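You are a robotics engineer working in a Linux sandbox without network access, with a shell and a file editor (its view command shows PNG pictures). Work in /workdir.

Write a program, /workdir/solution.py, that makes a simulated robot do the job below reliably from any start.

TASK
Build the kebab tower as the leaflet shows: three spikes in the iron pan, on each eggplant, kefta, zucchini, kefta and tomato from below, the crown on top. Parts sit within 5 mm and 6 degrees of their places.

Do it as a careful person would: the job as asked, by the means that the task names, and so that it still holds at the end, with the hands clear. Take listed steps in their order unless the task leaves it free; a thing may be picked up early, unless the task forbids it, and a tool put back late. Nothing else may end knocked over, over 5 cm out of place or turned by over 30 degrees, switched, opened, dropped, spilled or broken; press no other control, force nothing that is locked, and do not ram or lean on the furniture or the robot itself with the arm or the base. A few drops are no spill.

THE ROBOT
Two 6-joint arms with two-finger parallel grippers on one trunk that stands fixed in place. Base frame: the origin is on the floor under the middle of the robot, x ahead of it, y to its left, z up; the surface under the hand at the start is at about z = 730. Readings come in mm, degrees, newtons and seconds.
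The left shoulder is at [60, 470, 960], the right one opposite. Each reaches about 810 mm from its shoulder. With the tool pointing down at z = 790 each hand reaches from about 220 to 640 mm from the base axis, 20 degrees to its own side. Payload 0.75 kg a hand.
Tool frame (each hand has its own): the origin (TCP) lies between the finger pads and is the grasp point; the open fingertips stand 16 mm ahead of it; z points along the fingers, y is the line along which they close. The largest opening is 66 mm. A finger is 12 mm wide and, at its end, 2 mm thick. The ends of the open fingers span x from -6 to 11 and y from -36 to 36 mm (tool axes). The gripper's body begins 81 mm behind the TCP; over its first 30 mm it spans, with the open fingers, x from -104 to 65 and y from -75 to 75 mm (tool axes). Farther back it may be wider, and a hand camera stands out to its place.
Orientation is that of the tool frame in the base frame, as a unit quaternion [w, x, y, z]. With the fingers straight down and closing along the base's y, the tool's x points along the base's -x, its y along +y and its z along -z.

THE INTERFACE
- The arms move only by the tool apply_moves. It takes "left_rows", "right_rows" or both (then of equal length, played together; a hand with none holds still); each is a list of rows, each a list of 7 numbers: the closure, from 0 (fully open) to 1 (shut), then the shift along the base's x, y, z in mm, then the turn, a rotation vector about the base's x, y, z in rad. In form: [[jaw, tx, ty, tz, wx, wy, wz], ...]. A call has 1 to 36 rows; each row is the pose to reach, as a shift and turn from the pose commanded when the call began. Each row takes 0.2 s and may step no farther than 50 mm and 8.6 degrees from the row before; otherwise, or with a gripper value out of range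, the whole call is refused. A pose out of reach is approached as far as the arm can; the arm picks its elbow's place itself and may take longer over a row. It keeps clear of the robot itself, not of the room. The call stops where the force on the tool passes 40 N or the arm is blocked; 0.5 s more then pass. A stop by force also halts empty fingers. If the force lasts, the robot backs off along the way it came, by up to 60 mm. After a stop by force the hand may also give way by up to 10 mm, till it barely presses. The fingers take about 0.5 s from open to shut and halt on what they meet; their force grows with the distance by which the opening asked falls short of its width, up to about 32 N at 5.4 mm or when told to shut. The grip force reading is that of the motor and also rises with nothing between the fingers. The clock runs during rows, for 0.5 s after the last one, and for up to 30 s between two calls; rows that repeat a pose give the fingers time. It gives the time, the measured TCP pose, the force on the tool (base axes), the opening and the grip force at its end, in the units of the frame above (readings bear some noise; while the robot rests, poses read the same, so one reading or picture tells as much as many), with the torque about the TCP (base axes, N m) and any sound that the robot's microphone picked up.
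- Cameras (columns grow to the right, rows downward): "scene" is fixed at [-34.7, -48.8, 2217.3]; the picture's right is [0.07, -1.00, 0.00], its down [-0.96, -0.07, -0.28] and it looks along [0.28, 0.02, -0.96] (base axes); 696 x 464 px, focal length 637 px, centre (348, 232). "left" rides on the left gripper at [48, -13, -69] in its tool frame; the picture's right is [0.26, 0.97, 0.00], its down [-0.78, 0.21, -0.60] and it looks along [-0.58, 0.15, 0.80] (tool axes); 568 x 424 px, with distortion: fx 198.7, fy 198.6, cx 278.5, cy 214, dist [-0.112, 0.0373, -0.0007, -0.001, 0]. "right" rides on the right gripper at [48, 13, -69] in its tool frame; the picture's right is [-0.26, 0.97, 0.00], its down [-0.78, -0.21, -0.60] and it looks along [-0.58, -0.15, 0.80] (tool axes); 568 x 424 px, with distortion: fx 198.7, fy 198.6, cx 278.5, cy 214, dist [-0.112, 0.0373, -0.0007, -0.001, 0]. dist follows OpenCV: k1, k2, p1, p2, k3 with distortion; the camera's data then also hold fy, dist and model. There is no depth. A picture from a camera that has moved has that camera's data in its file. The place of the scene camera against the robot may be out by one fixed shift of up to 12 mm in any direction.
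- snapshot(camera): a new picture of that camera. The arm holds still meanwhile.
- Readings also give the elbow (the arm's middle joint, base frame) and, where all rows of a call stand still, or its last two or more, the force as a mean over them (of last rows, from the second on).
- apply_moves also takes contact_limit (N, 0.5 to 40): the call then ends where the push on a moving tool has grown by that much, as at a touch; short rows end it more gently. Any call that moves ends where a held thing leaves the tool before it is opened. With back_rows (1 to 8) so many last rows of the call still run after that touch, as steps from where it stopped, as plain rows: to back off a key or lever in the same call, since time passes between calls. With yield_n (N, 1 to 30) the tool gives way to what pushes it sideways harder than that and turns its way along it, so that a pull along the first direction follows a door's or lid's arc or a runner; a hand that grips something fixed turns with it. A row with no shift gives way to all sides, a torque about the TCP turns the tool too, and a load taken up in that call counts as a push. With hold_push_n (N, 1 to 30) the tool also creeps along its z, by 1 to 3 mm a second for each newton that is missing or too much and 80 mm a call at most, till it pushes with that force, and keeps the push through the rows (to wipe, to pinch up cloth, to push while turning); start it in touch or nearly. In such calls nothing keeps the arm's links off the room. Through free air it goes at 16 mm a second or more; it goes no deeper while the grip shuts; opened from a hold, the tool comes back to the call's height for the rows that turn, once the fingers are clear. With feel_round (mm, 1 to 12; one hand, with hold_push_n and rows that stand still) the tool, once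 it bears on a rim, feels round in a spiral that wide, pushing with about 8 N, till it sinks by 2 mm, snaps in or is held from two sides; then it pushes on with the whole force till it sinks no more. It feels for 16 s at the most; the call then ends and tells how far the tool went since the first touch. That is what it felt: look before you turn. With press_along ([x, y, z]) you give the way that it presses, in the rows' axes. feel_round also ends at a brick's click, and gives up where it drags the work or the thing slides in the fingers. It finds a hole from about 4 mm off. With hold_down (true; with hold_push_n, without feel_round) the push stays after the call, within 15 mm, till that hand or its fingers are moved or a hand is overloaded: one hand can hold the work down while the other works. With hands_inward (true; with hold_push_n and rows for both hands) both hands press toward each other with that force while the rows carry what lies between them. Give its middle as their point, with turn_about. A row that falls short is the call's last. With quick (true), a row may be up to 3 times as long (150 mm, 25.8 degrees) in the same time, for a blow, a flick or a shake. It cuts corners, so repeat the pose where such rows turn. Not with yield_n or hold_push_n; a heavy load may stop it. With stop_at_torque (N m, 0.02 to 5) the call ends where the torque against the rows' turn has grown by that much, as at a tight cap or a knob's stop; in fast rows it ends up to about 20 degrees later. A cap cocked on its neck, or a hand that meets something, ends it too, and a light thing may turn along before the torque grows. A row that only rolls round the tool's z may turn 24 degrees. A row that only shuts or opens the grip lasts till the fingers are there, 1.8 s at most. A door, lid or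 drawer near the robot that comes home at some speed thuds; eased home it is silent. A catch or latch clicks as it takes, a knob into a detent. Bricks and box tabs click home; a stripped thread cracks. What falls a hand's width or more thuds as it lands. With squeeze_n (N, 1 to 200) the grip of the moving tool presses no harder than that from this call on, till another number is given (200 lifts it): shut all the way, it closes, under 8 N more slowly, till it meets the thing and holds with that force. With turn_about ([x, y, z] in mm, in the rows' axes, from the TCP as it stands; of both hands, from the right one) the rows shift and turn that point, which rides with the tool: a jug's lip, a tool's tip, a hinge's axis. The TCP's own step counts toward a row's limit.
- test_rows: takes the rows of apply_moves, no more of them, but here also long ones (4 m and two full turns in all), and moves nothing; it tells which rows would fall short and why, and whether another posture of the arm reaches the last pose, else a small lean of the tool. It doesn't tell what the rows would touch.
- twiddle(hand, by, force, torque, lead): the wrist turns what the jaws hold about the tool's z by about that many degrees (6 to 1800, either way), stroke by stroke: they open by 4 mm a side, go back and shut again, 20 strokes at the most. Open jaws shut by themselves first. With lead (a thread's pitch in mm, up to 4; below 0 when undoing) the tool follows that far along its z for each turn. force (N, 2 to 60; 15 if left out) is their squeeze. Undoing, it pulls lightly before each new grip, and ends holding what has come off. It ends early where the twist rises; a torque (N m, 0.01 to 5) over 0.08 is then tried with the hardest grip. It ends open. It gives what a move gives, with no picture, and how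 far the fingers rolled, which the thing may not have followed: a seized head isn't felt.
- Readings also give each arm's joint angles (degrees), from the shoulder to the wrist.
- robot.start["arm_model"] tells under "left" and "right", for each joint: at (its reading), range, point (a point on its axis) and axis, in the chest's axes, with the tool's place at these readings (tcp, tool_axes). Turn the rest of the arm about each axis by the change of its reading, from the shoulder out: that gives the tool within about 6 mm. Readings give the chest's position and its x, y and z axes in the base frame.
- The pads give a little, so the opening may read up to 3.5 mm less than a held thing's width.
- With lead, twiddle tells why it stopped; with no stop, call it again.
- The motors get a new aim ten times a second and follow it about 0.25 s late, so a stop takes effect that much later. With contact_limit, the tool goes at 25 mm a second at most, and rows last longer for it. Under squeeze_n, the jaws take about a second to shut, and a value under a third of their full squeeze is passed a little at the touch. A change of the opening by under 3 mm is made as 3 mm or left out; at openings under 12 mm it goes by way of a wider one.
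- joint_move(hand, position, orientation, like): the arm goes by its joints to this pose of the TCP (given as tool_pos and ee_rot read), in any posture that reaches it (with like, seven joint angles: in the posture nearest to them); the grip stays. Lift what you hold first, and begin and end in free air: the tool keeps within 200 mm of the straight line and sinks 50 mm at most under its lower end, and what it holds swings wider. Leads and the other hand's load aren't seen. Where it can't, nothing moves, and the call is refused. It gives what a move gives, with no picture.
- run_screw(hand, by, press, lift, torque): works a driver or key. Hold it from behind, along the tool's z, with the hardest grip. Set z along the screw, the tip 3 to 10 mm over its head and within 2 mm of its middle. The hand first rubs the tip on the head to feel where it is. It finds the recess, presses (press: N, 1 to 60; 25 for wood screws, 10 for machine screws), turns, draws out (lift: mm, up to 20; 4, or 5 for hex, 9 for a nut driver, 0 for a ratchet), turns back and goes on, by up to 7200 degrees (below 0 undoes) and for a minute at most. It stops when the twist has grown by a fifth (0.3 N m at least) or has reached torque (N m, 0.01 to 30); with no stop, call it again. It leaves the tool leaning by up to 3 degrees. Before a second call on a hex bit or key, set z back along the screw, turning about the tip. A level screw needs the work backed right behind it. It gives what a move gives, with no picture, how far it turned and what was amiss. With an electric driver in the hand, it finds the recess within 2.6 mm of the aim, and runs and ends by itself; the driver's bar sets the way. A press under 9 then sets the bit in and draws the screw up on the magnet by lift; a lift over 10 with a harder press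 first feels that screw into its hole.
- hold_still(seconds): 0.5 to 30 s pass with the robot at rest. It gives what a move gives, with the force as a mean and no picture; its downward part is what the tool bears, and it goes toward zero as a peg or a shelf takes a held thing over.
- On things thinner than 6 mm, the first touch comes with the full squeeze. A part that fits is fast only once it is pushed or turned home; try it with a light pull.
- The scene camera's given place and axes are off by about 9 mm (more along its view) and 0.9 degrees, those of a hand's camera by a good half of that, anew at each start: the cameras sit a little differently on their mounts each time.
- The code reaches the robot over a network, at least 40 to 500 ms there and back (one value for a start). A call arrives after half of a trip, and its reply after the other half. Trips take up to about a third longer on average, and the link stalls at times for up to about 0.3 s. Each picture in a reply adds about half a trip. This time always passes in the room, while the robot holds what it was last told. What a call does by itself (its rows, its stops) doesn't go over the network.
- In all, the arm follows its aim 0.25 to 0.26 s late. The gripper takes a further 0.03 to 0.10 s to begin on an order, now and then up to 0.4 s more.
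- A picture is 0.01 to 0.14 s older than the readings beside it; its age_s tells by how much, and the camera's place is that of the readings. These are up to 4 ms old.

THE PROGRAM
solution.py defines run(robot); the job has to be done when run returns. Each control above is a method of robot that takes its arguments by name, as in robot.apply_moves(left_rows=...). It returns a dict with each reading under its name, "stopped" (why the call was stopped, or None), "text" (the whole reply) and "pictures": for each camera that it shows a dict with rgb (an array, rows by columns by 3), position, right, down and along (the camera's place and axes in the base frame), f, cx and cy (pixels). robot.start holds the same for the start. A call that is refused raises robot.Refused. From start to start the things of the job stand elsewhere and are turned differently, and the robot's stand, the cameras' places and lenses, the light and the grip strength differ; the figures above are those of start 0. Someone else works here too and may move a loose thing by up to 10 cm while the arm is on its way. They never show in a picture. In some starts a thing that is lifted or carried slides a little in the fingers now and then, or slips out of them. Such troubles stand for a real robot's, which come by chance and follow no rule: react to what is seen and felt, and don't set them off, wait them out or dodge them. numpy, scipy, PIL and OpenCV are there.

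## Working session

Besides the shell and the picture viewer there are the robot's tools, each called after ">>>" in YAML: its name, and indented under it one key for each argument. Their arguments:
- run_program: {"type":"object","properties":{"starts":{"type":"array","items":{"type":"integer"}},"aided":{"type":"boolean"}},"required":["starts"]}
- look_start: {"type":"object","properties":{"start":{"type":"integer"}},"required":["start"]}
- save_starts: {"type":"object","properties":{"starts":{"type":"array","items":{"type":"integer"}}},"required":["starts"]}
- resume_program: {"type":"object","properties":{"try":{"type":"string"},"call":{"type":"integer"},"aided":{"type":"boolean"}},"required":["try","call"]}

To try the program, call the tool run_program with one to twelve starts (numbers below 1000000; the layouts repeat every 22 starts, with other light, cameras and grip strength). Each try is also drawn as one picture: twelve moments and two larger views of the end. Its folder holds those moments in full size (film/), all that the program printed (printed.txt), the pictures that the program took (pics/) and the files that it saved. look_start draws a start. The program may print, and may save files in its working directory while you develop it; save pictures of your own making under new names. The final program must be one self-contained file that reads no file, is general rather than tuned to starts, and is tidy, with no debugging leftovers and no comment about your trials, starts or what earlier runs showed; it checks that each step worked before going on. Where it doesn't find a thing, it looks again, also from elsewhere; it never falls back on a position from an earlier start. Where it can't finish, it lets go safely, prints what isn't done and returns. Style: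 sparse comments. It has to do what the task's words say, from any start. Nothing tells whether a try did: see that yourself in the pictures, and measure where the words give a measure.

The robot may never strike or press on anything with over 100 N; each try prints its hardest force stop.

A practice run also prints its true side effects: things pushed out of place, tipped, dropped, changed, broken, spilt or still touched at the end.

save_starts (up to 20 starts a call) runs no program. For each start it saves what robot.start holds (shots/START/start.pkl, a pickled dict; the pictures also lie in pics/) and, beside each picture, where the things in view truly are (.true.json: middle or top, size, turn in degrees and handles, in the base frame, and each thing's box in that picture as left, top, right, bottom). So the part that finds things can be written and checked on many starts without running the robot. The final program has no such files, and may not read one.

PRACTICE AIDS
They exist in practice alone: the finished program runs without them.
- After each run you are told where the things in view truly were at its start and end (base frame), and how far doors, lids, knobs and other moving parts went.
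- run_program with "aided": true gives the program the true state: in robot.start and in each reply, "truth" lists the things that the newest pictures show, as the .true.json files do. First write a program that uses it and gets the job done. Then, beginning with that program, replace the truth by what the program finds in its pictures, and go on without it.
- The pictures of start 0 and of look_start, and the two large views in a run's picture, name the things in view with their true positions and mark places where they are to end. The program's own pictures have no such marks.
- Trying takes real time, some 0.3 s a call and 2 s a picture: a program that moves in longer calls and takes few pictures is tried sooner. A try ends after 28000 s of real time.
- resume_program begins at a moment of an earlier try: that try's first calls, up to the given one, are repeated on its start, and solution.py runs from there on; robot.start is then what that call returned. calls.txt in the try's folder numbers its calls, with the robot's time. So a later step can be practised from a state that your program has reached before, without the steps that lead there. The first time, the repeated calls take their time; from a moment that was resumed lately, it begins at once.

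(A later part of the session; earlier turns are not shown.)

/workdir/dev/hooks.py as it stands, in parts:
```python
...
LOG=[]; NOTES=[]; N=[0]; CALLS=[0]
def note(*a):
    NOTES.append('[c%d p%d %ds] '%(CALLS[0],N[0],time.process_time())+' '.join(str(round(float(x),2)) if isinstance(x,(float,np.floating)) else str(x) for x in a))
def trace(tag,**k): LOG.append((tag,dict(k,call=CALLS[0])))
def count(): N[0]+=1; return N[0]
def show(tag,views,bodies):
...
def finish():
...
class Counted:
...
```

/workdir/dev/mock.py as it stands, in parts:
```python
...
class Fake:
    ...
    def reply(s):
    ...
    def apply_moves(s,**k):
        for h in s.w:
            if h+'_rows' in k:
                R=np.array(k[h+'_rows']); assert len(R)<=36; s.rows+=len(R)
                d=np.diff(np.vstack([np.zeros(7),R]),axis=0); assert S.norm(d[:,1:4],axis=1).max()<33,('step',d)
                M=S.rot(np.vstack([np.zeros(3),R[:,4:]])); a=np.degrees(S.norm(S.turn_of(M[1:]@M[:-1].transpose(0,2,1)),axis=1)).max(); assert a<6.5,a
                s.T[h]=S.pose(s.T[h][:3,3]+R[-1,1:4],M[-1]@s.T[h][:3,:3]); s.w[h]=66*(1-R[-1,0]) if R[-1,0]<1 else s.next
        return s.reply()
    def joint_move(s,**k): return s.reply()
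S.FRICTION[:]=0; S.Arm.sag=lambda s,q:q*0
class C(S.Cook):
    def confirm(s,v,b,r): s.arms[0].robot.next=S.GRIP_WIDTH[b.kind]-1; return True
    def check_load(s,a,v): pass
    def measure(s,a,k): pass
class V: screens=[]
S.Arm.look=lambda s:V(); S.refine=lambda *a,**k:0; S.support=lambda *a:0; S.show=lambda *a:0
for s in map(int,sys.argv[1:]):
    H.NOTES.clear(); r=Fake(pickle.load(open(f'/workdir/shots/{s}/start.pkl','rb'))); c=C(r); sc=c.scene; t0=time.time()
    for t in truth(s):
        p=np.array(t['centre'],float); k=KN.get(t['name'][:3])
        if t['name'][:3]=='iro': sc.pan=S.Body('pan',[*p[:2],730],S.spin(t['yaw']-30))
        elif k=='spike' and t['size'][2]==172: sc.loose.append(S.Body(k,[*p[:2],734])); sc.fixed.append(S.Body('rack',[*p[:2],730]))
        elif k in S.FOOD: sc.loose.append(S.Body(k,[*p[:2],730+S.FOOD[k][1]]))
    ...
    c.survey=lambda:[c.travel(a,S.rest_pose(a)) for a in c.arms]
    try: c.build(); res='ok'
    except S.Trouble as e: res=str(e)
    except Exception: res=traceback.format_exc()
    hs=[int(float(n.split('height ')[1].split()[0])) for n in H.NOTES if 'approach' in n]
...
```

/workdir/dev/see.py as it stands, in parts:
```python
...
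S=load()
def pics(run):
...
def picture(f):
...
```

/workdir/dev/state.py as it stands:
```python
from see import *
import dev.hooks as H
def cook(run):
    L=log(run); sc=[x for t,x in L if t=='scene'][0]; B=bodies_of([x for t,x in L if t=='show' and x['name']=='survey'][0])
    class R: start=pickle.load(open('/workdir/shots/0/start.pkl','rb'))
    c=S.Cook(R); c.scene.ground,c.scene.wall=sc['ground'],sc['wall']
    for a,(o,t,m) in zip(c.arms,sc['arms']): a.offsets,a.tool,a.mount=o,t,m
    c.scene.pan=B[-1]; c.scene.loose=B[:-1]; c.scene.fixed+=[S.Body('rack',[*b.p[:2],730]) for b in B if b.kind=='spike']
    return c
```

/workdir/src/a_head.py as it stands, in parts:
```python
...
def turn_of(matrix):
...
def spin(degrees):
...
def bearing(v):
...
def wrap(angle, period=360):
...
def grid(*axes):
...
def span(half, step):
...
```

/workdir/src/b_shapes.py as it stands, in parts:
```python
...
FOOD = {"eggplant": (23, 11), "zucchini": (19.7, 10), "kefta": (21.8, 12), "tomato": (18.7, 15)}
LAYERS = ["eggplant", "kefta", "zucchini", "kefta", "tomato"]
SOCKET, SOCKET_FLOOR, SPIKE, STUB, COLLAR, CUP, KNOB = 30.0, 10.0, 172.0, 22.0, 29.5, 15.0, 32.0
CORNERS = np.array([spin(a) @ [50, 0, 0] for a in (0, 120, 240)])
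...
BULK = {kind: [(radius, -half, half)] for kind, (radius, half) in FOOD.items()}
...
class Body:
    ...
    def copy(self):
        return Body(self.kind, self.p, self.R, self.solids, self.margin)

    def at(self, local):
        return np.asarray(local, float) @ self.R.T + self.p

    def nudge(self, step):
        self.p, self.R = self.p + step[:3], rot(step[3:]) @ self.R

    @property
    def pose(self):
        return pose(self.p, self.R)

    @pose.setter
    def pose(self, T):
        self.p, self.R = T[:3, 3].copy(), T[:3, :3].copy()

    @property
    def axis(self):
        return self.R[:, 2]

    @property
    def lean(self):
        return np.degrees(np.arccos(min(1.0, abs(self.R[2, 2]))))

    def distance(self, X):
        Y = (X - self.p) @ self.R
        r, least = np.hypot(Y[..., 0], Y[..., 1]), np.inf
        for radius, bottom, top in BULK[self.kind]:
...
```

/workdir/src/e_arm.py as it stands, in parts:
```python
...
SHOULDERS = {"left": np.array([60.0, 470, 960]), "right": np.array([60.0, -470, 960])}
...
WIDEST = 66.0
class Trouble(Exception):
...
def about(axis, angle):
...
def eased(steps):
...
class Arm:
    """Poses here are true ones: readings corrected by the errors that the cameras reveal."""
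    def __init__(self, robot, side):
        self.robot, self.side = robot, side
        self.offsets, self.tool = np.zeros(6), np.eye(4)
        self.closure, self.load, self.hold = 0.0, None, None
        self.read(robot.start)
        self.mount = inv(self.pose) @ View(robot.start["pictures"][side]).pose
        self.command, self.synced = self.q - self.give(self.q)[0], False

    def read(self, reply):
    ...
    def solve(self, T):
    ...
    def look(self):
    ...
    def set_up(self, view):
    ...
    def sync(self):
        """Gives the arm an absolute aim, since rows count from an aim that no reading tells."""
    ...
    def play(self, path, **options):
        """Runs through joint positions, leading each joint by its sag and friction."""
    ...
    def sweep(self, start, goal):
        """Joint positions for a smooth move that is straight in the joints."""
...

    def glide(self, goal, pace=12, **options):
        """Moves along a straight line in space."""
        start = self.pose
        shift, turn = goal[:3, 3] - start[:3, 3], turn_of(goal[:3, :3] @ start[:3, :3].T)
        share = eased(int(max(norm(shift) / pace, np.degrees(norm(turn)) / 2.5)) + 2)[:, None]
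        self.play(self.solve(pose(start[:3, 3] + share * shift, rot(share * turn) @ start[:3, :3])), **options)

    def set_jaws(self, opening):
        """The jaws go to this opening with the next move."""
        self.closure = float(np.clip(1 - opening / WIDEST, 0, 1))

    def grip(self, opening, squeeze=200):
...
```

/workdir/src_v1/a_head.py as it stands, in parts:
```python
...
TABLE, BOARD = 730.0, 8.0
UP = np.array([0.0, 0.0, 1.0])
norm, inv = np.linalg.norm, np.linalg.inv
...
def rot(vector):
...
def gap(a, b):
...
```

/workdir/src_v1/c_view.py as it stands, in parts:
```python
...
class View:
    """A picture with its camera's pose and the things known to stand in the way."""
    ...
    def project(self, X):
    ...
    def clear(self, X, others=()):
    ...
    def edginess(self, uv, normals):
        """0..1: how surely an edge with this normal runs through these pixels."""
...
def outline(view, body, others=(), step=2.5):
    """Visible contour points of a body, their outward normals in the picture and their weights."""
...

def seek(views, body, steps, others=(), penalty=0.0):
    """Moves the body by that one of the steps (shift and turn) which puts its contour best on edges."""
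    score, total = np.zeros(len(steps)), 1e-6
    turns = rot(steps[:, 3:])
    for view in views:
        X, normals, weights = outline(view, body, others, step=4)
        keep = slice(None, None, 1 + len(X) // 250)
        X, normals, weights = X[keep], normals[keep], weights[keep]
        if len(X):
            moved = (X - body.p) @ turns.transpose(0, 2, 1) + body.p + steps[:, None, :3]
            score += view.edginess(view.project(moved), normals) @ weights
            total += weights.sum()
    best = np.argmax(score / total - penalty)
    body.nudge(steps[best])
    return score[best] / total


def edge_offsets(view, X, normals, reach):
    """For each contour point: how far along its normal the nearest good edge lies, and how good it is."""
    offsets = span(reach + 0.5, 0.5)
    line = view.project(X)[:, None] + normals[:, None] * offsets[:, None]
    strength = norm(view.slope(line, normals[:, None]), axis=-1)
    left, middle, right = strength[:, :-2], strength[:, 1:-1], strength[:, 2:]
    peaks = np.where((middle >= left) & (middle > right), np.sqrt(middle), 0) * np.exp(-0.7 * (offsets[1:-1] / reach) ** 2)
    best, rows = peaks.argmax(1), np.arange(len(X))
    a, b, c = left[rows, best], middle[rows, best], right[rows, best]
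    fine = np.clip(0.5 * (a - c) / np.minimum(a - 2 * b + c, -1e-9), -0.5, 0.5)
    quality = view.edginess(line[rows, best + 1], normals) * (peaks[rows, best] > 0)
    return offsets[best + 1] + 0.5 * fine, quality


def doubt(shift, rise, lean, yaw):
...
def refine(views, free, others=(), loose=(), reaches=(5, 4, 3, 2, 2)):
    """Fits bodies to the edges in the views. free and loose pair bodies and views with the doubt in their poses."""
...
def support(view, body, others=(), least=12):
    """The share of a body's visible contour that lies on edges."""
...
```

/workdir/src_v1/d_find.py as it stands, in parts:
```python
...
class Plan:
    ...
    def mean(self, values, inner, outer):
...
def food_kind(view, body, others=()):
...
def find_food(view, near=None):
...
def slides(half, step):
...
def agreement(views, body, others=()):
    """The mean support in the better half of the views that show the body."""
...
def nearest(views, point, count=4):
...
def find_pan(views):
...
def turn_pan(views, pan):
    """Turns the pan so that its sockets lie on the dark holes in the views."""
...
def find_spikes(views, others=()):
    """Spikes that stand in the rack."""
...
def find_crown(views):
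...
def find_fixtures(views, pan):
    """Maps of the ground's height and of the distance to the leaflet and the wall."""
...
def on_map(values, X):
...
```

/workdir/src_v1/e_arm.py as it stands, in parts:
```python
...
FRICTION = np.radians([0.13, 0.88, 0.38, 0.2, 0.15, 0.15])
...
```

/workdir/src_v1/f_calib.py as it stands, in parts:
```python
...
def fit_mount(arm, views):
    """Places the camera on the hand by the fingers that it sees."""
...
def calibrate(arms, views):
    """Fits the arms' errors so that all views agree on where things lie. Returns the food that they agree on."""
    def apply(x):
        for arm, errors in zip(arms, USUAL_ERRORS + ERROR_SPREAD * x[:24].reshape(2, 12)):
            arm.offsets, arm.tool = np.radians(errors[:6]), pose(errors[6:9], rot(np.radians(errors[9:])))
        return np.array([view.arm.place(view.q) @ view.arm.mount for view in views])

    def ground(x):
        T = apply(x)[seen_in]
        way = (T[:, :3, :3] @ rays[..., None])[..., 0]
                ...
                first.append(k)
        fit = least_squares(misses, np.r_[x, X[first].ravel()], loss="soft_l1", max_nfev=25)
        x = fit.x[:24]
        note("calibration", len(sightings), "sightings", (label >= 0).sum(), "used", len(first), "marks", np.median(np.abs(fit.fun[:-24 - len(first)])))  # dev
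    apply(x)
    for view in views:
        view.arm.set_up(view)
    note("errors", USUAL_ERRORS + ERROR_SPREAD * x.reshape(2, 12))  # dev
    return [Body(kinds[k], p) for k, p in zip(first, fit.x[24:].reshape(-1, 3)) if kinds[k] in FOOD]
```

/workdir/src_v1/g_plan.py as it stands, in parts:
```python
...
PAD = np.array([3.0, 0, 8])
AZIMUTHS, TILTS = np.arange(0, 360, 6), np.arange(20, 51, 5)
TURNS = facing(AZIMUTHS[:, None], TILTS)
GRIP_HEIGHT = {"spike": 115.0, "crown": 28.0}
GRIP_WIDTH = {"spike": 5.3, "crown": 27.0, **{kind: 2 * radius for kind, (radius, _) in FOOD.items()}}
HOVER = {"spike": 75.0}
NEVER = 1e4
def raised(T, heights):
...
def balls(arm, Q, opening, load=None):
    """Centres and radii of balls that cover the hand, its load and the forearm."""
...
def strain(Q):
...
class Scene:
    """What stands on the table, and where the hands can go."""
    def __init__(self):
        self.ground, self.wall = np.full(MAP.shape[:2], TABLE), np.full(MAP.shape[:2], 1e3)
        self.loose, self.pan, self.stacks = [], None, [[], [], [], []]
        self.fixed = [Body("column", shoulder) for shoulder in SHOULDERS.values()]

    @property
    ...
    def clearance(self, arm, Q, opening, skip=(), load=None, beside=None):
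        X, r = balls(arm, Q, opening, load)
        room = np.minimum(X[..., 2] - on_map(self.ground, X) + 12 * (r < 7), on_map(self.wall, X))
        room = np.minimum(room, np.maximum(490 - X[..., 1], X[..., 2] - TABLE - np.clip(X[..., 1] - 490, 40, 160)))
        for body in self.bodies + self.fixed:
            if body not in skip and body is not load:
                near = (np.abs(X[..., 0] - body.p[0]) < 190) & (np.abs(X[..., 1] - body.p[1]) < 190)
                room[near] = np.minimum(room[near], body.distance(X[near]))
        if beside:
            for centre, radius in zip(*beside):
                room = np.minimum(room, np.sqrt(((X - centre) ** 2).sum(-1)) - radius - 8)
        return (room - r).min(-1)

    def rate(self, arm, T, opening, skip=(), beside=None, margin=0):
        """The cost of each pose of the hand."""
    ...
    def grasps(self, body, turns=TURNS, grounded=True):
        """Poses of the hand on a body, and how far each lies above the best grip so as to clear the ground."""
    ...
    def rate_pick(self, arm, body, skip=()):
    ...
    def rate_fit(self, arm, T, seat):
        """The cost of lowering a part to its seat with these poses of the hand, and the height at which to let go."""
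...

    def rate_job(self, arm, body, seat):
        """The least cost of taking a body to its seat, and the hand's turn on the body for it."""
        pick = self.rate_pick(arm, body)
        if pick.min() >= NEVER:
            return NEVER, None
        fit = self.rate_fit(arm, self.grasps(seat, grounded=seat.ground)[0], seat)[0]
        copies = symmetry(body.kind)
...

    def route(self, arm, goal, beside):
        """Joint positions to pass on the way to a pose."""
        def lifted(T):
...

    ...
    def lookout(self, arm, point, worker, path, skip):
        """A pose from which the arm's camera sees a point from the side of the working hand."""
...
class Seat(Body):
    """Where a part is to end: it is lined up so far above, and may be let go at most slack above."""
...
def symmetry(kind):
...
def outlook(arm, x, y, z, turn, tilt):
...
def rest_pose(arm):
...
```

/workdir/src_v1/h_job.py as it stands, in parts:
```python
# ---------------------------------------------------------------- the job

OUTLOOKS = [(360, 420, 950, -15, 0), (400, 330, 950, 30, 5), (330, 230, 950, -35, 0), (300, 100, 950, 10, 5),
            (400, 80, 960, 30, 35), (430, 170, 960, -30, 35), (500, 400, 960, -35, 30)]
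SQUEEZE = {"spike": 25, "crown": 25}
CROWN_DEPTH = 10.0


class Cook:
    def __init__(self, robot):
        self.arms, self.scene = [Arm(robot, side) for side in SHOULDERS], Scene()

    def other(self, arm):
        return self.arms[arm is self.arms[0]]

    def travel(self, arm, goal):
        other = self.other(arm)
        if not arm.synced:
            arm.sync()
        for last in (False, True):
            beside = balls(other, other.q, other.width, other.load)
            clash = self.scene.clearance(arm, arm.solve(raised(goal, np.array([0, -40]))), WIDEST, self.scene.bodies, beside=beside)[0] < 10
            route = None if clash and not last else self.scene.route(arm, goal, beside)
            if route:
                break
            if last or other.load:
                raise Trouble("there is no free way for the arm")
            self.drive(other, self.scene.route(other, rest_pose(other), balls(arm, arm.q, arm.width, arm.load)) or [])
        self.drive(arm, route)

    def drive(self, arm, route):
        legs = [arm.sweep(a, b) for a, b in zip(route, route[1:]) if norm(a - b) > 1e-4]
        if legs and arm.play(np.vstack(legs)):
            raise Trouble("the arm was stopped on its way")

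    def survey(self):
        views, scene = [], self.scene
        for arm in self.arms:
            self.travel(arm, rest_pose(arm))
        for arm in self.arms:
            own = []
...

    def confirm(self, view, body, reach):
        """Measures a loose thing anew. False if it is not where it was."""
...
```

View /workdir/v/a.png

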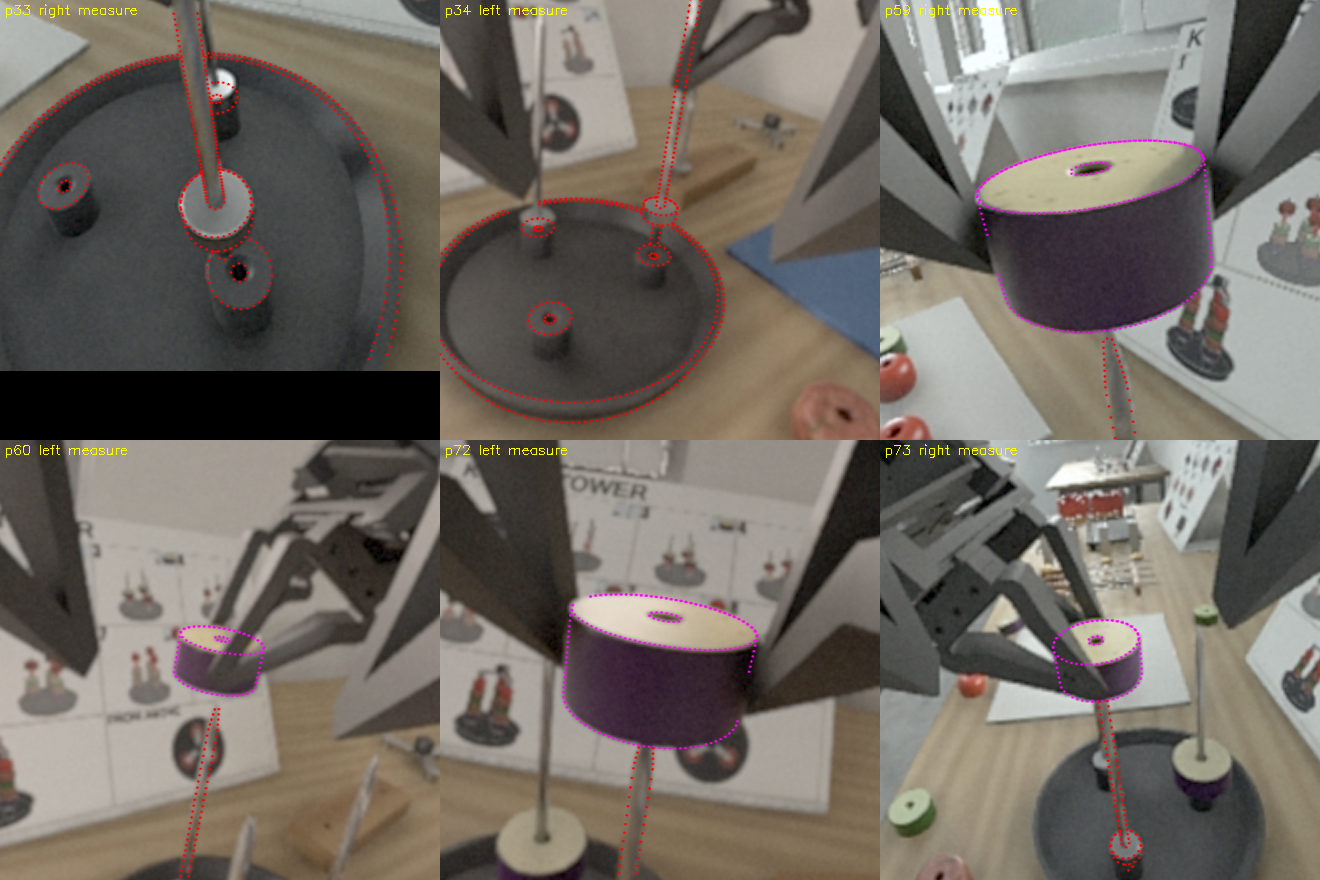

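```bash
cd /workdir && cat > dev/t18.py <<'E'
from state import *
c=cook('011_start0'); P=pics('011_start0'); v0={'left':S.View(picture(P[0])),'right':S.View(picture(P[8]))}
G=S.grid(np.arange(250,760,20),np.arange(-600,470,20),[745]); ring=np.array([[0,0,0],[25,0,0],[-25,0,0],[0,25,0],[0,-25,0]])
def cover(O):
    n=np.zeros(len(G),int)
    for a in c.arms:
        v=v0[a.side]
        for o in O:
            T=S.outlook(a,*o); v.q=a.solve(T); v.width=66; a.set_up(v)
            if a.side=='left': print(o,np.degrees(v.q).round(),round(float(S.strain(v.q)),1))
            n+=v.clear((G[:,None]+ring).reshape(-1,3)).reshape(-1,5).all(1)&(S.norm(G-v.C,axis=1)<430)
    print('\n'.join(''.join(str(min(k,9)) if k else '.' for k in row[::-1]) for row in n.reshape(26,-1)[::-1]))
cover(S.OUTLOOKS)
cover(eval(sys.argv[1]))
E
python3 dev/t18.py "[(340, 450, 950, 10, -14), (420, 370, 950, 30, 5), (340, 270, 950, -25, -14), (310, 80, 950, 5, -8),(400, 80, 960, 30, 35), (430, 170, 960, -30, 35), (520, 420, 960, -30, 25)]"
```

```text
(360, 420, 950, -15, 0) [ -9.  -6. 119.   0.  67.  19.] 0.2
(400, 330, 950, 30, 5) [-24.   3. 109.   3.  65. -29.] 0.3
(330, 230, 950, -35, 0) [-42.   4. 107.   0.  69.  39.] 0.6
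(300, 100, 950, 10, 5) [-57.  15.  92.   1.  69.  -7.] 0.0
(400, 80, 960, 30, 35) [-56.  16.  95.  30.  44. -51.] 1.4
(430, 170, 960, -30, 35) [-30.   9. 105. -32.  42.  62.] 1.9
(500, 400, 960, -35, 30) [ -0.   6. 107. -28.  47.  63.] 1.8
11111111.........................11..11111111111111111
1111111111.1111..............111111111111111111111111.
111111111111111111.........11111112111111111111111111.
11111111111221111111.....111111112211111111111111111..
1111112221122211111111.12222222232211222222221111111..
1122222221122232222223332222222333321222222222211111..
333322222113333222233344333222233443343344333332211...
333344443334433323333444433322333443355444433332221...
3334444444334333433344444433333333434555444333322.....
333444454444433443444445544444433455545555433331......
33444455445444444445556657544554345555655544332.......
2244455555544445554577666864455553455566544422.......1
12334456554445655557886678765555644466655533221.....11
12233355644565555577887777876556555556554333221...1111
222334444555665657788788778876555665545443322221.11222
222234433346665687888788777898665554433443322222222222
222233333334444456755566766687655553333443222222222222
222223333333334556555666655564444333333333222222222222
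222223433333333245555666655543223333333432222222222222
222222333333322223355666664332222223334432222222222222
222222334443333333334666654343333333343322222222222222
222222232333333333334566553343333333322222222222222222
222222122223333322223444433333333333222111222222222222
222111112222333322223355222212333322222111111222211111
1.11111122222232211223343322112322222211111.....111...
........122222231113333233331111222211................
(340, 450, 950, 10, -14) [ -2.  -1. 115.  -2.  81.  -4.] 0.1
(420, 370, 950, 30, 5) [-17.   4. 108.   2.  65. -29.] 0.3
(340, 270, 950, -25, -14) [-38.   9. 101.   5.  83.  24.] 0.3
(310, 80, 950, 5, -8) [-57.  28.  71.  -1.  89.  -1.] 0.3
(400, 80, 960, 30, 35) [-56.  16.  95.  30.  44. -51.] 1.4
(430, 170, 960, -30, 35) [-30.   9. 105. -32.  42.  62.] 1.9
(520, 420, 960, -30, 25) [  0.  10. 101. -19.  50.  49.] 1.0
111111111........................11..11111111111111111
1111111111.1111..............1111111111111111111111111
111111111112111111.........111111121111121111111111111
11122111111211111111.....11111111221111122222221111111
2222211111121111111111.1222222222221111122222222211111
222221111111112222222333222222222232111122222222222111
222221111113222222233344333222322332221112433333322211
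333321111223333334333444433323353332222113444433333321
344431112222345544434445443345554442222213444443333311
444431122222545665434566443355655543322223444444432111
444431222234456665555566654456665544332234444444331111
344433322444566665665566656546666544443433444333322111
333333324444566667666666666656667554444333433333322211
333222234445666677666766776656666654443323233333222211
333222222445666776667776776656666665422233233333332221
333223322236666666667777777666564543322333233333333321
333233333333334554455556666654554343333333233333333311
333233333333334443555566555553344332333333223333333211
332233333333344434555566555543343333333333233333332111
333223333333334434454455555442233333333332333333322111
333323333333333312334444455332223333333323333333222211
333332223333322211223444332221123333333222233332222212
333222222333222111222343322211112233322222222322222222
222222222232221111222223222211111133222222222112222222
112222222223111111122222222211111111222222221111122221
111222222211111111122221222211111111112222211111111111
```

```bash
cd /workdir && python3 - <<'E'
def sub(f,a,b,c=1):
    s=open(f).read(); assert a in s,(f,a); open(f,'w').write(s.replace(a,b,c))
def cut(f,a,b,new):
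    s=open(f).read(); i=s.index(a); j=s.index(b,i) if b else len(s); open(f,'w').write(s[:i]+new+s[j:])
f='src/c_view.py'
cut(f,'def seek(','def edge_offsets','''def seek(views, body, steps, others=(), penalty=0.0):
    """Moves the body by that one of the steps (shift and turn) which puts its contour best on edges."""
    score, total = np.zeros(len(steps)), 1e-6
    turns = rot(steps[:, 3:])
    for view in views:
        X, normals, weights = outline(view, body, others, step=4)
        keep = slice(None, None, 1 + len(X) // 250)
        X, normals, weights = X[keep], normals[keep], weights[keep]
        if len(X):
            moved = (X - body.p) @ turns.transpose(0, 2, 1) + body.p + steps[:, None, :3]
            score += view.edginess(view.project(moved), normals) @ weights
            total += weights.sum()
    best = np.argmax(score / total - (penalty + 1e-6) * norm(steps * [1, 1, 1, 30, 30, 30], axis=1))
    body.nudge(steps[best])
    return score[best] / total


''')
f='src/e_arm.py'
cut(f,'    def glide(','    def set_jaws','''    def glide(self, *goals, pace=12, **options):
        """Moves along straight lines in space."""
        path = []
        for start, goal in zip([self.pose, *goals], goals):
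            shift, turn = goal[:3, 3] - start[:3, 3], turn_of(goal[:3, :3] @ start[:3, :3].T)
            share = eased(int(max(norm(shift) / pace, np.degrees(norm(turn)) / 2.5)) + 2)[:, None]
            path.append(self.solve(pose(start[:3, 3] + share * shift, rot(share * turn) @ start[:3, :3])))
        if not self.synced:
            self.sync()
        self.play(np.vstack(path), **options)

    def grips(self, kind):
        return max(2, GRIP_WIDTH[kind] - 5) < self.width < GRIP_WIDTH[kind] + 2

''')
f='src/f_calib.py'
sub(f,'"""Fits the arms\' errors so that all views agree on where things lie. Returns the food that they agree on."""','"""Fits the arms\' errors so that all views agree on where things lie."""')
sub(f,'''
    return [Body(kinds[k], p) for k, p in zip(first, fit.x[24:].reshape(-1, 3)) if kinds[k] in FOOD]''','')
f='src/g_plan.py'
sub(f,'np.arange(20, 51, 5)','np.arange(-10, 56, 5)')
sub(f,'GRIP_WIDTH = {"spike": 5.3, "crown": 27.0, **{kind: 2 * radius for kind, (radius, _) in FOOD.items()}}\n','')
sub('src/b_shapes.py','SOCKET, SOCKET_FLOOR,','''NEEDED = {"spike": 3, "crown": 1, **{kind: 3 * LAYERS.count(kind) for kind in FOOD}}
GRIP_WIDTH = {"spike": 5.3, "crown": 27.0, **{kind: 2 * radius for kind, (radius, _) in FOOD.items()}}
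SOCKET, SOCKET_FLOOR,''')
sub(f,'''        self.fixed = [Body("column", shoulder) for shoulder in SHOULDERS.values()]
''','''        self.columns, self.rack = [Body("column", shoulder) for shoulder in SHOULDERS.values()], []
''')
sub(f,'''    @property
    def bodies(self):
        return [*self.loose, *sum(self.stacks, []), *filter(None, [self.pan])]
''','''    @property
    def tower(self):
        return sum(self.stacks, [])

    @property
    def bodies(self):
        return [*self.loose, *self.tower, *filter(None, [self.pan])]

    @property
    def obstacles(self):
        return self.bodies + self.columns + self.rack
''')
sub(f,'for body in self.bodies + self.fixed:','for body in self.obstacles:')
cut(f,'    def rate_job(','    def route(','''    def rate_jobs(self, arms, bodies, seats):
        """The cost of taking each body to each seat, by arm, body, seat and the hand's turn on the body."""
        def rate_seat(arm, seat):
            copies = symmetry(seat.kind)
            cost = self.rate_fit(arm, self.grasps(seat, grounded=seat.ground)[0], seat)[0]
            return np.tile(cost.reshape(copies, -1, len(TILTS)).min(0), (copies, 1))

        picks = np.array([[self.rate_pick(arm, body) for body in bodies] for arm in arms])
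        fits = np.array([[rate_seat(arm, seat) for seat in seats] for arm in arms])
        return picks[:, :, None] + fits[:, None] + 0.012 * (TILTS - 35) ** 2

    def spots(self, kind, centre, count):
        """Free and level places to lay a part on, within reach of both arms where possible."""
        radius, bottom, _ = BULK[kind][0]
        X = grid(np.arange(280, 660, 20), np.arange(-500, 421, 20), [TABLE + 15])
        levels = on_map(self.ground, X[:, None] + grid(*[span(radius + 8, radius + 8)] * 2, [0]))
        room = np.min([body.distance(X) for body in self.obstacles] + [on_map(self.wall, X)], 0) - radius
        merit = np.where((np.ptp(levels, axis=1) == 0) & (room > 14), np.minimum(room, 45) - norm((X - centre)[:, :2], axis=1) / 8, -NEVER)
        found = []
        while len(found) < count and merit.max() > -NEVER:
            best = merit.argmax()
            found.append(Seat(kind, [*X[best, :2], levels[best, 0] - bottom], np.eye(3), 40, ground=True))
            merit[norm(X - X[best], axis=1) < 50] = -NEVER
        return found

''')
open('src/h_job.py','w').write('''# ---------------------------------------------------------------- the job

OUTLOOKS = np.array([(340, 450, 950, 10, -14), (420, 370, 950, 30, 5), (340, 270, 950, -25, -14), (310, 80, 950, 5, -8),
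                     (400, 80, 960, 30, 35), (430, 170, 960, -30, 35), (520, 420, 960, -30, 25)])
SQUEEZE = {"spike": 25, "crown": 25}
CROWN_DEPTH, GAP, ENTRY = 10.0, 7.0, 9.0
RELAY_COST, ATTEMPTS = 80, 7


class Stuck(Trouble):
    """What is known of the table allows no next step."""


def cheapest(cost):
    return np.unravel_index(cost.argmin(), cost.shape)


class Cook:
    def __init__(self, robot):
        self.arms, self.scene = [Arm(robot, side) for side in SHOULDERS], Scene()
        self.dice = np.random.default_rng(0)

    def other(self, arm):
        return self.arms[arm is self.arms[0]]

    # ---- moving

    def travel(self, arm, goal):
        other = self.other(arm)
        beside = balls(other, other.q, other.width, other.load)
        clash = self.scene.clearance(arm, arm.solve(raised(goal, np.array([0, -40]))), WIDEST, self.scene.bodies, beside=beside)[0] < 10
        if not other.load and (clash or not self.scene.route(arm, goal, beside)):
            self.drive(other, rest_pose(other))
        self.drive(arm, goal)

    def drive(self, arm, goal):
        other = self.other(arm)
        route = self.scene.route(arm, goal, balls(other, other.q, other.width, other.load))
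        if not route:
            raise Stuck(f"there is no free way for the {arm.side} arm")
        legs = [arm.sweep(a, b) for a, b in zip(route, route[1:]) if norm(a - b) > 1e-4]
        if not arm.synced:
            arm.sync()
        if legs:
            arm.play(np.vstack(legs))

    def rest(self):
        for arm in self.arms:
            self.travel(arm, rest_pose(arm))

    # ---- knowing what lies where

    def tour(self, spread=0):
        """Views of the whole table from the empty hands."""
        views = []
        self.rest()
        for arm in self.arms:
            if not arm.load:
                arm.set_jaws(WIDEST)
                for place in OUTLOOKS + spread * self.dice.uniform(-1, 1, OUTLOOKS.shape) * [30, 40, 0, 25, 6]:
                    if strain(arm.solve(outlook(arm, *place))) < NEVER:
                        self.travel(arm, outlook(arm, *place))
                        views.append(arm.look())
                self.travel(arm, rest_pose(arm))
        return views

    def survey(self):
        scene, views = self.scene, self.tour()
        for arm in self.arms:
            fit_mount(arm, [view for view in views if view.arm is arm])
        calibrate(self.arms, views)
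        self.locate_pan(views)
        scene.ground, scene.wall = find_fixtures(views, scene.pan)
        self.notice(views)
        trace("scene", ground=scene.ground, wall=scene.wall, arms=[(a.offsets, a.tool, a.mount) for a in self.arms])  # dev
        show("survey", views, scene.bodies)  # dev
        if self.missing():
            self.notice(self.tour(1))

    def locate_pan(self, views):
        scene, pan = self.scene, find_pan(views)
        if pan is None:
            raise Stuck("the pan is not to be seen")
        seeing = nearest(views, pan.p + 60 * UP, 6)
        if not scene.tower:
            scene.pan = turn_pan(seeing, pan)
            refine(seeing, [(scene.pan, doubt(2, 1, 0, 2))])
        note("found pan", scene.pan.p, bearing(scene.pan.R[:, 0]))  # dev

    def missing(self):
        known = [body.kind for body in self.scene.bodies + [arm.load for arm in self.arms if arm.load]]
        return [kind for kind, count in NEEDED.items() if known.count(kind) < count]

    def notice(self, views, near=None):
        """Adds the loose things in these views that are not known yet."""
        scene, found = self.scene, []
        for view in views:
            view.screens = view.screens + scene.tower
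        for view, food in sorted(((v, f) for v in views for f in find_food(v, near)), key=lambda pair: norm(pair[0].C - pair[1].p)):
            if all(gap(food.p, body.p) > 30 for body in scene.loose + found) and norm(food.p - view.C) < 480:
                seeing = nearest(views, food.p, 3)
                refine(seeing, [(food, doubt(4, 3, 8, 0))], scene.loose, [(v, doubt(1, 1, 0.2, 0.2)) for v in seeing[1:]], (3, 2, 2))
                food.score = agreement(seeing, food, scene.loose)
                found += [food] * int(food.score > 0.65)
        scene.loose += found
        if "spike" in self.missing():
            found += [spike for spike in find_spikes(views) if all(gap(spike.p, body.p) > 30 for body in scene.bodies)]
        if "crown" in self.missing():
            found += filter(None, [find_crown(views)])
        scene.loose += [body for body in found if body.kind not in FOOD]
        scene.rack += [Body("rack", [*body.p[:2], TABLE]) for body in found if body.kind == "spike"]
        for body in found:  # dev
            note("found", body.kind, body.p, "lean", body.lean, "score", body.score)  # dev

    def look_again(self):
        views = self.tour(1)
        self.scene.loose = []
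        self.locate_pan(views)
        self.notice(views)
        show("survey", views, self.scene.bodies)  # dev

    def confirm(self, view, body, reach):
        """Measures a loose thing anew. False if it is not where it was."""
        others, fresh = [other for other in self.scene.bodies if other is not body], body.copy()
        seek([view], fresh, slides(reach, reach / 8), others)
        refine([view], [(fresh, doubt(3, 1.5, 4, 0) if body.kind in FOOD else doubt(3, 1, 0.6, 3 * (body.kind == "crown")))], others)
        score = support(view, fresh, others)
        note("  confirm", body.kind, fresh.p - body.p, "lean", fresh.lean, "score", score)  # dev
        show("confirm", [view], [fresh])  # dev
        if score > 0.58:
            body.pose = fresh.pose
        return score > 0.58

    def find_again(self, arm, part, reach):
        view = arm.look()
        if self.confirm(view, part, reach):
            return view
        self.scene.loose.remove(part)
        self.notice([view])
        raise Trouble(f"the {part.kind} is not where it was")

    # ---- taking and laying down

    def fetch(self, kind, sockets):
        """Takes a part of this kind in a hand that can bring it to the first of the sockets."""
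        scene, seats = self.scene, [self.seat(kind, k) for k in sockets]
        parts = [body for body in scene.loose if body.kind == kind]
        if not parts:
            raise Stuck(f"no {kind} is to be seen")
        cost = scene.rate_jobs(self.arms, parts, seats)
        least = cost.min((0, 3, 4))
        chosen, served = linear_sum_assignment(np.minimum(least, RELAY_COST + 0.01 * np.minimum(least, 1000)))
        best = chosen[served == 0][0] if 0 in served else 0
        if least[best, 0] >= NEVER:
            best = least[:, 0].argmin()
        note("FETCH", kind, sockets[0], parts[best].p, "costs", least.T.ravel())  # dev
        if least[best, 0] >= NEVER:
            self.pass_on(parts, seats[0])
            return self.fetch(kind, sockets)
        arm, *turn = cheapest(cost[:, best, 0])
        self.pick(self.arms[arm], parts[best], TURNS[tuple(turn)])
        return self.arms[arm]

    def pass_on(self, parts, seat):
        """Lays a part where a hand can take it that reaches the seat."""
        scene = self.scene
        spots = scene.spots(seat.kind, np.array([380, 0, 0]), 10) if seat.kind != "spike" else []
        if spots:
            cost = scene.rate_jobs(self.arms, parts, spots) + scene.rate_jobs(self.arms, spots, [seat]).min((0, 2, 3, 4))[:, None, None]
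        if not spots or cost.min() >= NEVER:
            raise Stuck(f"no hand can bring the {seat.kind} to its place")
        arm, part, spot, *turn = cheapest(cost)
        note("RELAY", arm, parts[part].p, spots[spot].p, cost.min())  # dev
        self.pick(self.arms[arm], parts[part], TURNS[tuple(turn)])
        self.lay_down(self.arms[arm], spots[spot])

    def pick(self, arm, part, turn):
        scene, width, hover = self.scene, GRIP_WIDTH[part.kind], HOVER.get(part.kind, 50)
        note("  pick", arm.side, "heading", bearing((part.R @ turn)[:, 2]), "tilt", np.degrees(np.arccos(-turn[2, 2])), "rise", scene.grasps(part, turn)[1])  # dev
        arm.set_jaws(WIDEST)
        self.travel(arm, raised(scene.grasps(part, turn)[0], hover))
        view = self.find_again(arm, part, 10)
        for other in scene.loose:
            if other is not part and gap(other.p, part.p) < 100:
                self.confirm(view, other, 6)
        self.notice([view], part.p)
        goal = scene.grasps(part, turn)[0]
        if scene.rate(arm, goal[None], width + 14, [part], margin=-3)[0] >= NEVER:
            raise Trouble(f"there is no room for this grip on the {part.kind}")
        arm.set_jaws(width + 14)
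        arm.glide(raised(goal, 0.7 * hover), raised(goal, 10))
        self.find_again(arm, part, 4)
        goal = scene.grasps(part, turn)[0]
        arm.glide(goal, pace=5)
        if norm(goal[:3, 3] - arm.pose[:3, 3]) > 2.5:
            arm.glide(goal)
        arm.grip(0, SQUEEZE.get(part.kind, 5))
        note("  gripped", arm.width, "of", width, "miss", (inv(goal) @ arm.pose)[:3, 3], arm.reply[arm.side + "_grip_force"])  # dev
        if not arm.grips(part.kind):
            arm.grip(width + 14)
            raise Trouble(f"the {part.kind} was not gripped")
        scene.loose.remove(part)
        arm.load, arm.hold, arm.origin = part, inv(arm.pose) @ part.pose, arm.pose
        arm.hold[1, 3] -= (arm.hold @ [0, 0, GRIP_HEIGHT.get(part.kind, 0), 1])[1]
        arm.glide(raised(arm.pose, 45), pace=8)
        self.follow_load(arm, arm.look())

    def follow_load(self, arm, view):
        """Finds the load anew between the fingers, where it may have slid."""
        load, axes = arm.load, arm.pose[:3, :3]
        if not arm.grips(load.kind):
            raise Trouble(f"the {load.kind} has left the hand")
        before = load.copy()  # dev
        for reach in (2, 6, 12):
            fresh, moves = load.copy(), grid(span(reach, reach / 4), span(reach, reach / 4), np.radians(span(2 * reach, reach / 2)))
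            turns, lever = moves[:, 2:] * axes[:, 1], fresh.p - arm.pose[:3] @ [*PAD, 1]
            seek([view], fresh, np.c_[moves[:, :2] @ axes.T[::2] + rot(turns) @ lever - lever, turns], penalty=0.01)
            if load.kind != "spike" or reach > 2:
                refine([view], [(fresh, doubt(2, 2, 3, 2 * (load.kind == "crown")))])
            if support(view, fresh) > 0.65:
                load.pose, arm.hold = fresh.pose, inv(arm.pose) @ fresh.pose
                note("  in hand", reach, arm.hold[:3, 3], (load.p - before.p) @ axes, "lean", load.lean, "score", support(view, load), "width", arm.width)  # dev
                show("in hand", [view], [load])  # dev
                return
        show("in hand", [view], [fresh])  # dev
        raise Stuck(f"the {load.kind} is not to be made out in the hand")

    def approach(self, arm, seat):
        """Brings the load over a seat. Returns the height at which it can be let go."""
        turns = about(2, np.radians(np.arange(0, 360, 360 / symmetry(seat.kind))))
        T = pose(seat.p, seat.R @ turns) @ inv(arm.hold)
        cost, height = self.scene.rate_fit(arm, T, seat)
        best = cost.argmin()
        note("  approach", "cost", cost[best], "height", height[best], "heading", bearing(T[best][:3, 2]), np.degrees(arm.solve(T[best])))  # dev
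        if cost[best] >= NEVER:
            raise Stuck(f"the {seat.kind} can't reach its place as it is held")
        self.travel(arm, raised(T[best], seat.above + 8))
        return height[best]

    def aim(self, arm, seat, height):
        """The hand's pose that puts its load on the seat's axis, so high above it."""
        load = arm.load
        R = rot(np.cross(load.axis, seat.axis)) @ load.R
        if load.kind == "crown":
            R = spin(wrap(bearing(seat.R[:, 0]) - bearing(R[:, 0]), 120)) @ R
        return pose(seat.at(height * UP), R) @ inv(arm.hold)

    def lay_down(self, arm, spot):
        part = arm.load
        self.approach(arm, spot)
        self.follow_load(arm, arm.look())
        arm.glide(self.aim(arm, spot, 10), self.aim(arm, spot, 1), pace=7)
        self.let_go(arm, 50)
        self.scene.loose.append(part)
        self.find_again(arm, part, 8)

    def let_go(self, arm, lift):
        load, arm.load = arm.load, None
        arm.grip(GRIP_WIDTH[load.kind] + 10)
        arm.glide(raised(arm.pose, lift))

    # ---- fitting a part to the tower

    def seat(self, kind, k):
        stacks = self.scene.stacks
        if kind == "spike":
            return Seat(kind, self.scene.pan.at(CORNERS[k] + SOCKET_FLOOR * UP), np.eye(3), SOCKET - SOCKET_FLOOR + GAP)
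        if kind == "crown":
            tips = np.array([stack[0].at(SPIKE * UP) for stack in stacks[:3]])
            yaw = np.angle(((tips - tips.mean(0)) @ [1, 1j, 0]) @ (CORNERS @ [1, -1j, 0]), deg=True)
            return Seat(kind, tips.mean(0) - CROWN_DEPTH * UP, spin(yaw), CROWN_DEPTH + GAP)
        spike, half = stacks[k][0], FOOD[kind][1]
        level = COLLAR + sum(2 * FOOD[food.kind][1] for food in stacks[k][1:]) + half
        return Seat(kind, spike.at(level * UP), spike.R, SPIKE - level + half + GAP, SPIKE - level - half - 6)

    def measure(self, arm, k):
        """Sees the load and what it goes on from two sides. Returns its seat and how far its lower end is from there."""
        scene, load, own, side = self.scene, arm.load, arm.look(), self.other(arm).look()
        side.screens += own.screens
        self.follow_load(arm, own)
        if load.kind == "spike":
            bases = [(scene.pan, doubt(3, 1, 0.3, 1.5))]
        else:
            bases = [(stack[0], doubt(2, 1, 1, 0)) for stack in (scene.stacks[:3] if load.kind == "crown" else [scene.stacks[k]])]
        others, twin = scene.bodies + [load], load.copy()
        seek([side], twin, np.c_[grid(span(7, 1), span(7, 1), [0]) @ side.R.T, np.zeros((225, 3))], scene.bodies, 0.005)
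        side.C = side.C + load.p - twin.p
        before = [base.pose for base, _ in bases]
        for base, _ in bases:
            seek([own, side], base, slides(6, 0.5), others, 0.008)
        refine([own, side], [(load, doubt(1, 1, 2, 2 * (load.kind == "crown"))), *bases], others, [(side, doubt(2, 2, 0.3, 0.3))], (3, 2, 2, 2))
        arm.hold = inv(arm.pose) @ load.pose
        scores = np.array([[support(view, body, others) for view in (own, side)] for body in [load] + [base for base, _ in bases]])
        note("  measure", "side shift", load.p - twin.p, "base moved", *[b.p - c[:3, 3] for (b, _), c in zip(bases, before)], "lean", load.lean, bases[0][0].lean, "scores", scores.ravel())  # dev
        show("measure", [own, side], [load] + [b for b, _ in bases])  # dev
        for (base, _), was in zip(bases, before):
            for food in next((stack[1:] for stack in scene.stacks if base in stack), []):
                food.pose = base.pose @ inv(was) @ food.pose
        if scores.max(1).min() < 0.5:
            raise Stuck(f"the place for the {load.kind} is not to be made out")
        seat, bottom = self.seat(load.kind, k), BULK[load.kind][0][1]
        miss = (load.at(bottom * UP) - seat.at(bottom * UP)) @ seat.R
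        note("  miss", miss, "above", seat.above, "force", arm.reply[arm.side + "_force"])  # dev
        return seat, miss

    def watch(self, arm, k, lowest):
        """Sets the other hand where its camera sees the fit from the side."""
        scene, helper, seat = self.scene, self.other(arm), self.seat(arm.load.kind, k)
        path = arm.solve(raised(self.aim(arm, seat, 0), np.linspace(seat.above + 10, lowest, 3)))
        point = seat.at((seat.above + (15 if seat.kind == "spike" else -10)) * UP)
        helper.set_jaws(WIDEST)
        self.travel(helper, scene.lookout(helper, point, arm, path, scene.stacks[k] + [scene.pan]))

    def enter(self, arm, k):
        """Lines the load up and lowers it till it has caught. Returns its seat."""
        for _ in range(7):
            seat, miss = self.measure(arm, k)
            if norm(miss[:2]) < 2 and abs(miss[2] - seat.above) < 5 and norm(arm.load.axis - seat.axis) < 0.06:
                arm.glide(self.aim(arm, seat, seat.above - 3), self.aim(arm, seat, seat.above - GAP - ENTRY), pace=4)
                seat, miss = self.measure(arm, k)
                if norm(miss[:2]) < 3.5 and miss[2] < seat.above - GAP - ENTRY + 4 and norm(arm.load.axis - seat.axis) < 0.12:
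                    return seat
                note("  NOT ENTERED")  # dev
                arm.glide(raised(arm.pose, GAP + ENTRY), self.aim(arm, seat, seat.above))
            else:
                arm.glide(self.aim(arm, seat, seat.above), pace=6)
        raise Stuck(f"the {arm.load.kind} does not go in")

    def fit(self, arm, k):
        scene, load = self.scene, arm.load
        seat = self.seat(load.kind, k)
        lowest = self.approach(arm, seat)
        self.watch(arm, k, lowest)
        clear = raised(arm.pose, 10 + 40 * (load.kind == "spike"))
        try:
            seat = self.enter(arm, k)
            arm.glide(self.aim(arm, seat, lowest), pace=9)
            if load.kind == "crown":  # dev
                self.measure(arm, k)  # dev
            if not arm.grips(load.kind):
                raise Trouble(f"the {load.kind} has left the hand")
        except Trouble:
            self.check_grip(arm)
            arm.glide(raised(arm.pose, max(clear[2, 3] - arm.pose[2, 3], 0)))
            if arm.load or not self.seated(arm, load, k):
                raise
        else:
            self.let_go(arm, clear[2, 3] - arm.pose[2, 3])
            if not self.seated(arm, load, k):
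                raise Stuck(f"the {load.kind} is not in its place")
        scene.stacks[k].append(load)

    def seated(self, arm, part, k):
        """Whether a part that has left the hand is seen in its seat."""
        scene, seat, views = self.scene, self.seat(part.kind, k), [arm.look(), self.other(arm).look()]
        views[1].screens += views[0].screens
        part.pose = seat.pose
        seek(views, part, grid(span(2, 1), span(2, 1), span(4, 1), [0], [0], [0]), scene.bodies, 0.01)
        refine(views, [(part, doubt(2, 3, 2, 2 * (part.kind == "crown")))], scene.bodies, [(views[1], doubt(1, 1, 0.2, 0.2))], (3, 2, 2))
        scores = np.array([support(view, part, scene.bodies) for view in views])
        note("  PLACED", part.kind, part.p - seat.p, part.lean, scores, [food_kind(v, part, scene.bodies) for v in views])  # dev
        show("placed", views, [part] + scene.stacks[k])  # dev
        return scores.max() > 0.5 and norm(part.p - seat.p) < 7

    # ---- the whole

    def check_grip(self, arm):
        """Forgets a load that has slipped out, and opens the jaws."""
        if arm.load:
            arm.grip(0, SQUEEZE.get(arm.load.kind, 5))
            if not arm.grips(arm.load.kind):
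                note("LOST", arm.load.kind, arm.load.p)  # dev
                arm.grip(GRIP_WIDTH[arm.load.kind] + 10)
                arm.load = None

    def add(self, kind, sockets):
        """Fits one part to the first of the sockets, trying anew after a mishap."""
        stuck = False
        for attempt in range(ATTEMPTS):
            try:
                if attempt:
                    for arm in self.arms:
                        self.check_grip(arm)
                    if stuck or kind in self.missing():
                        self.look_again()
                holder = next((arm for arm in self.arms if arm.load), None)
                return self.fit(holder or self.fetch(kind, sockets), sockets[0])
            except Trouble as trouble:
                print(f"Trying again: {trouble}.")
                note("TROUBLE", trouble)  # dev
                stuck = isinstance(trouble, Stuck)
                self.troubles = getattr(self, "troubles", 0) + 1  # dev
                if self.troubles > 6: break  # dev
        raise Trouble(f"the {kind} could not be fitted")

    def build(self):
        self.survey()
        order = list(np.argsort(-self.scene.pan.at(CORNERS)[:, 0]))
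        for kind in ["spike", *LAYERS]:
            for done in range(3):
                self.add(kind, order[done:])
        self.add("crown", [3])
        self.rest()


def run(robot):
    from dev.hooks import Counted; robot = Counted(robot)  # dev
    try:
        Cook(robot).build()
    except Trouble as trouble:
        print("Not done:", trouble)
    finally:  # dev
        finish()  # dev
''')
sub('src/e_arm.py','self.closure, self.load, self.hold = 0.0, None, None','self.closure, self.load, self.hold, self.origin = 0.0, None, None, None')
f='dev/mock.py'
sub(f,"S.FRICTION[:]=0; S.Arm.sag=lambda s,q:q*0","S.Arm.give=lambda s,q:(q*0,q*0)")
sub(f,"<33,('step',d)","<46,('step',d)"); sub(f,"a<6.5","a<8")
cut(f,"    def confirm(","class V","""    def confirm(s,v,b,r): s.arms[0].robot.next=S.GRIP_WIDTH[b.kind]-1; return True
    def follow_load(s,a,v): pass
    def notice(s,*a): pass
    def look_again(s): raise KeyError([n for n in H.NOTES if 'TROUBLE' in n])
    def seated(s,a,p,k): p.pose=s.seat(p.kind,k).pose; return True
    def measure(s,a,k):
        seat=s.seat(a.load.kind,k); return seat,(a.load.p-seat.p)@seat.R
""")
sub(f,"sc.fixed.append","sc.rack.append")
sub(f,"    except Exception:","    except KeyError as e: res=str(e); pickle.dump(([(b.kind,b.pose) for b in sc.loose],),open(f'/tmp/mock{s}.pkl','wb'))\n    except Exception:")
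sub('dev/state.py',"c.scene.fixed+=","c.scene.rack+=")
E
sed -i 's/^def note(\*a):/def note(*a):/; s/^    try: c.build()/    try: S.print=lambda *a:0; c.build()/' dev/mock.py
(python3 dev/mock.py 0 2 4 6 8 10 12 14 16 18 > /tmp/m0.txt 2>&1 &  python3 dev/mock.py 1 3 5 7 9 11 13 15 17 19 > /tmp/m1.txt 2>&1; wait); cat /tmp/m0.txt /tmp/m1.txt | cut -c1-260
```

```text
0 ok relays 0 rows 2644 t 31 [0, 0, 0, 17, 29, 29, 54, 17, 17, 29, 17, 17, 27, 16, 16, 15, 15, 15, 0]
2 ['[c0 p0 32s] TROUBLE no spike is to be seen'] relays 0 rows 225 t 1 [0, 0]
4 ok relays 0 rows 2597 t 23 [0, 0, 0, 89, 29, 29, 66, 17, 17, 54, 17, 17, 27, 16, 16, 15, 15, 15, 0]
6 ['[c0 p0 81s] TROUBLE no hand can bring the zucchini to its place'] relays 0 rows 1476 t 22 [0, 0, 0, 29, 29, 29, 41, 17, 17, 66, 54]
8 ok relays 0 rows 2713 t 39 [0, 0, 0, 5, 29, 29, 54, 17, 17, 29, 29, 17, 16, 16, 16, 15, 15, 15, 0]
10 ok relays 0 rows 2643 t 42 [0, 0, 0, 65, 29, 29, 41, 17, 17, 17, 17, 17, 16, 16, 16, 15, 15, 15, 0]
12 ok relays 0 rows 2614 t 25 [0, 0, 0, 77, 29, 29, 66, 17, 17, 29, 17, 17, 27, 16, 16, 15, 15, 15, 0]
14 ok relays 0 rows 2576 t 22 [0, 0, 0, 101, 17, 29, 54, 17, 17, 66, 41, 17, 16, 16, 16, 15, 15, 15, 0]
16 ok relays 0 rows 2697 t 46 [0, 0, 0, 29, 29, 29, 17, 17, 17, 17, 17, 17, 16, 16, 16, 15, 15, 15, 0]
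18 ok relays 0 rows 2646 t 33 [0, 0, 0, 65, 29, 29, 17, 41, 17, 17, 17, 17, 16, 16, 16, 15, 15, 15, 0]
1 ok relays 0 rows 2697 t 34 [0, 0, 0, 65, 29, 29, 41, 17, 17, 17, 17, 17, 16, 16, 16, 15, 15, 15, 0]
3 ok relays 0 rows 2679 t 17 [0, 0, 0, 113, 29, 29, 78, 17, 17, 66, 17, 17, 38, 16, 16, 15, 15, 15, 0]
5 ['[c0 p0 54s] TROUBLE there is no free way for the right arm'] relays 0 rows 299 t 2 [0, 0, 0]
7 ok relays 0 rows 2632 t 23 [0, 0, 0, 89, 17, 29, 66, 17, 17, 54, 17, 17, 16, 16, 16, 15, 15, 15, 0]
9 ok relays 0 rows 2792 t 40 [0, 0, 0, 29, 29, 29, 17, 17, 17, 17, 17, 17, 16, 16, 16, 15, 15, 15, 0]
11 ok relays 0 rows 2679 t 47 [0, 0, 0, 29, 29, 29, 41, 17, 17, 17, 17, 17, 16, 16, 16, 15, 15, 15, 0]
13 ok relays 0 rows 2574 t 21 [0, 0, 0, 89, 29, 29, 78, 17, 17, 41, 29, 17, 38, 16, 16, 15, 15, 15, 0]
15 ok relays 0 rows 2611 t 20 [0, 0, 0, 89, 5, 29, 54, 17, 17, 29, 41, 17, 16, 16, 16, 15, 15, 15, 0]
17 ok relays 2 rows 3006 t 25 [0, 0, 0, 113, 29, 29, 78, 17, 17, 66, 0, 17, 17, 38, 16, 16, 15, 0, 15, 15, 0]
19 ok relays 0 rows 2676 t 40 [0, 0, 0, 29, 29, 29, 41, 17, 17, 17, 54, 17, 16, 16, 16, 15, 15, 15, 0]
```

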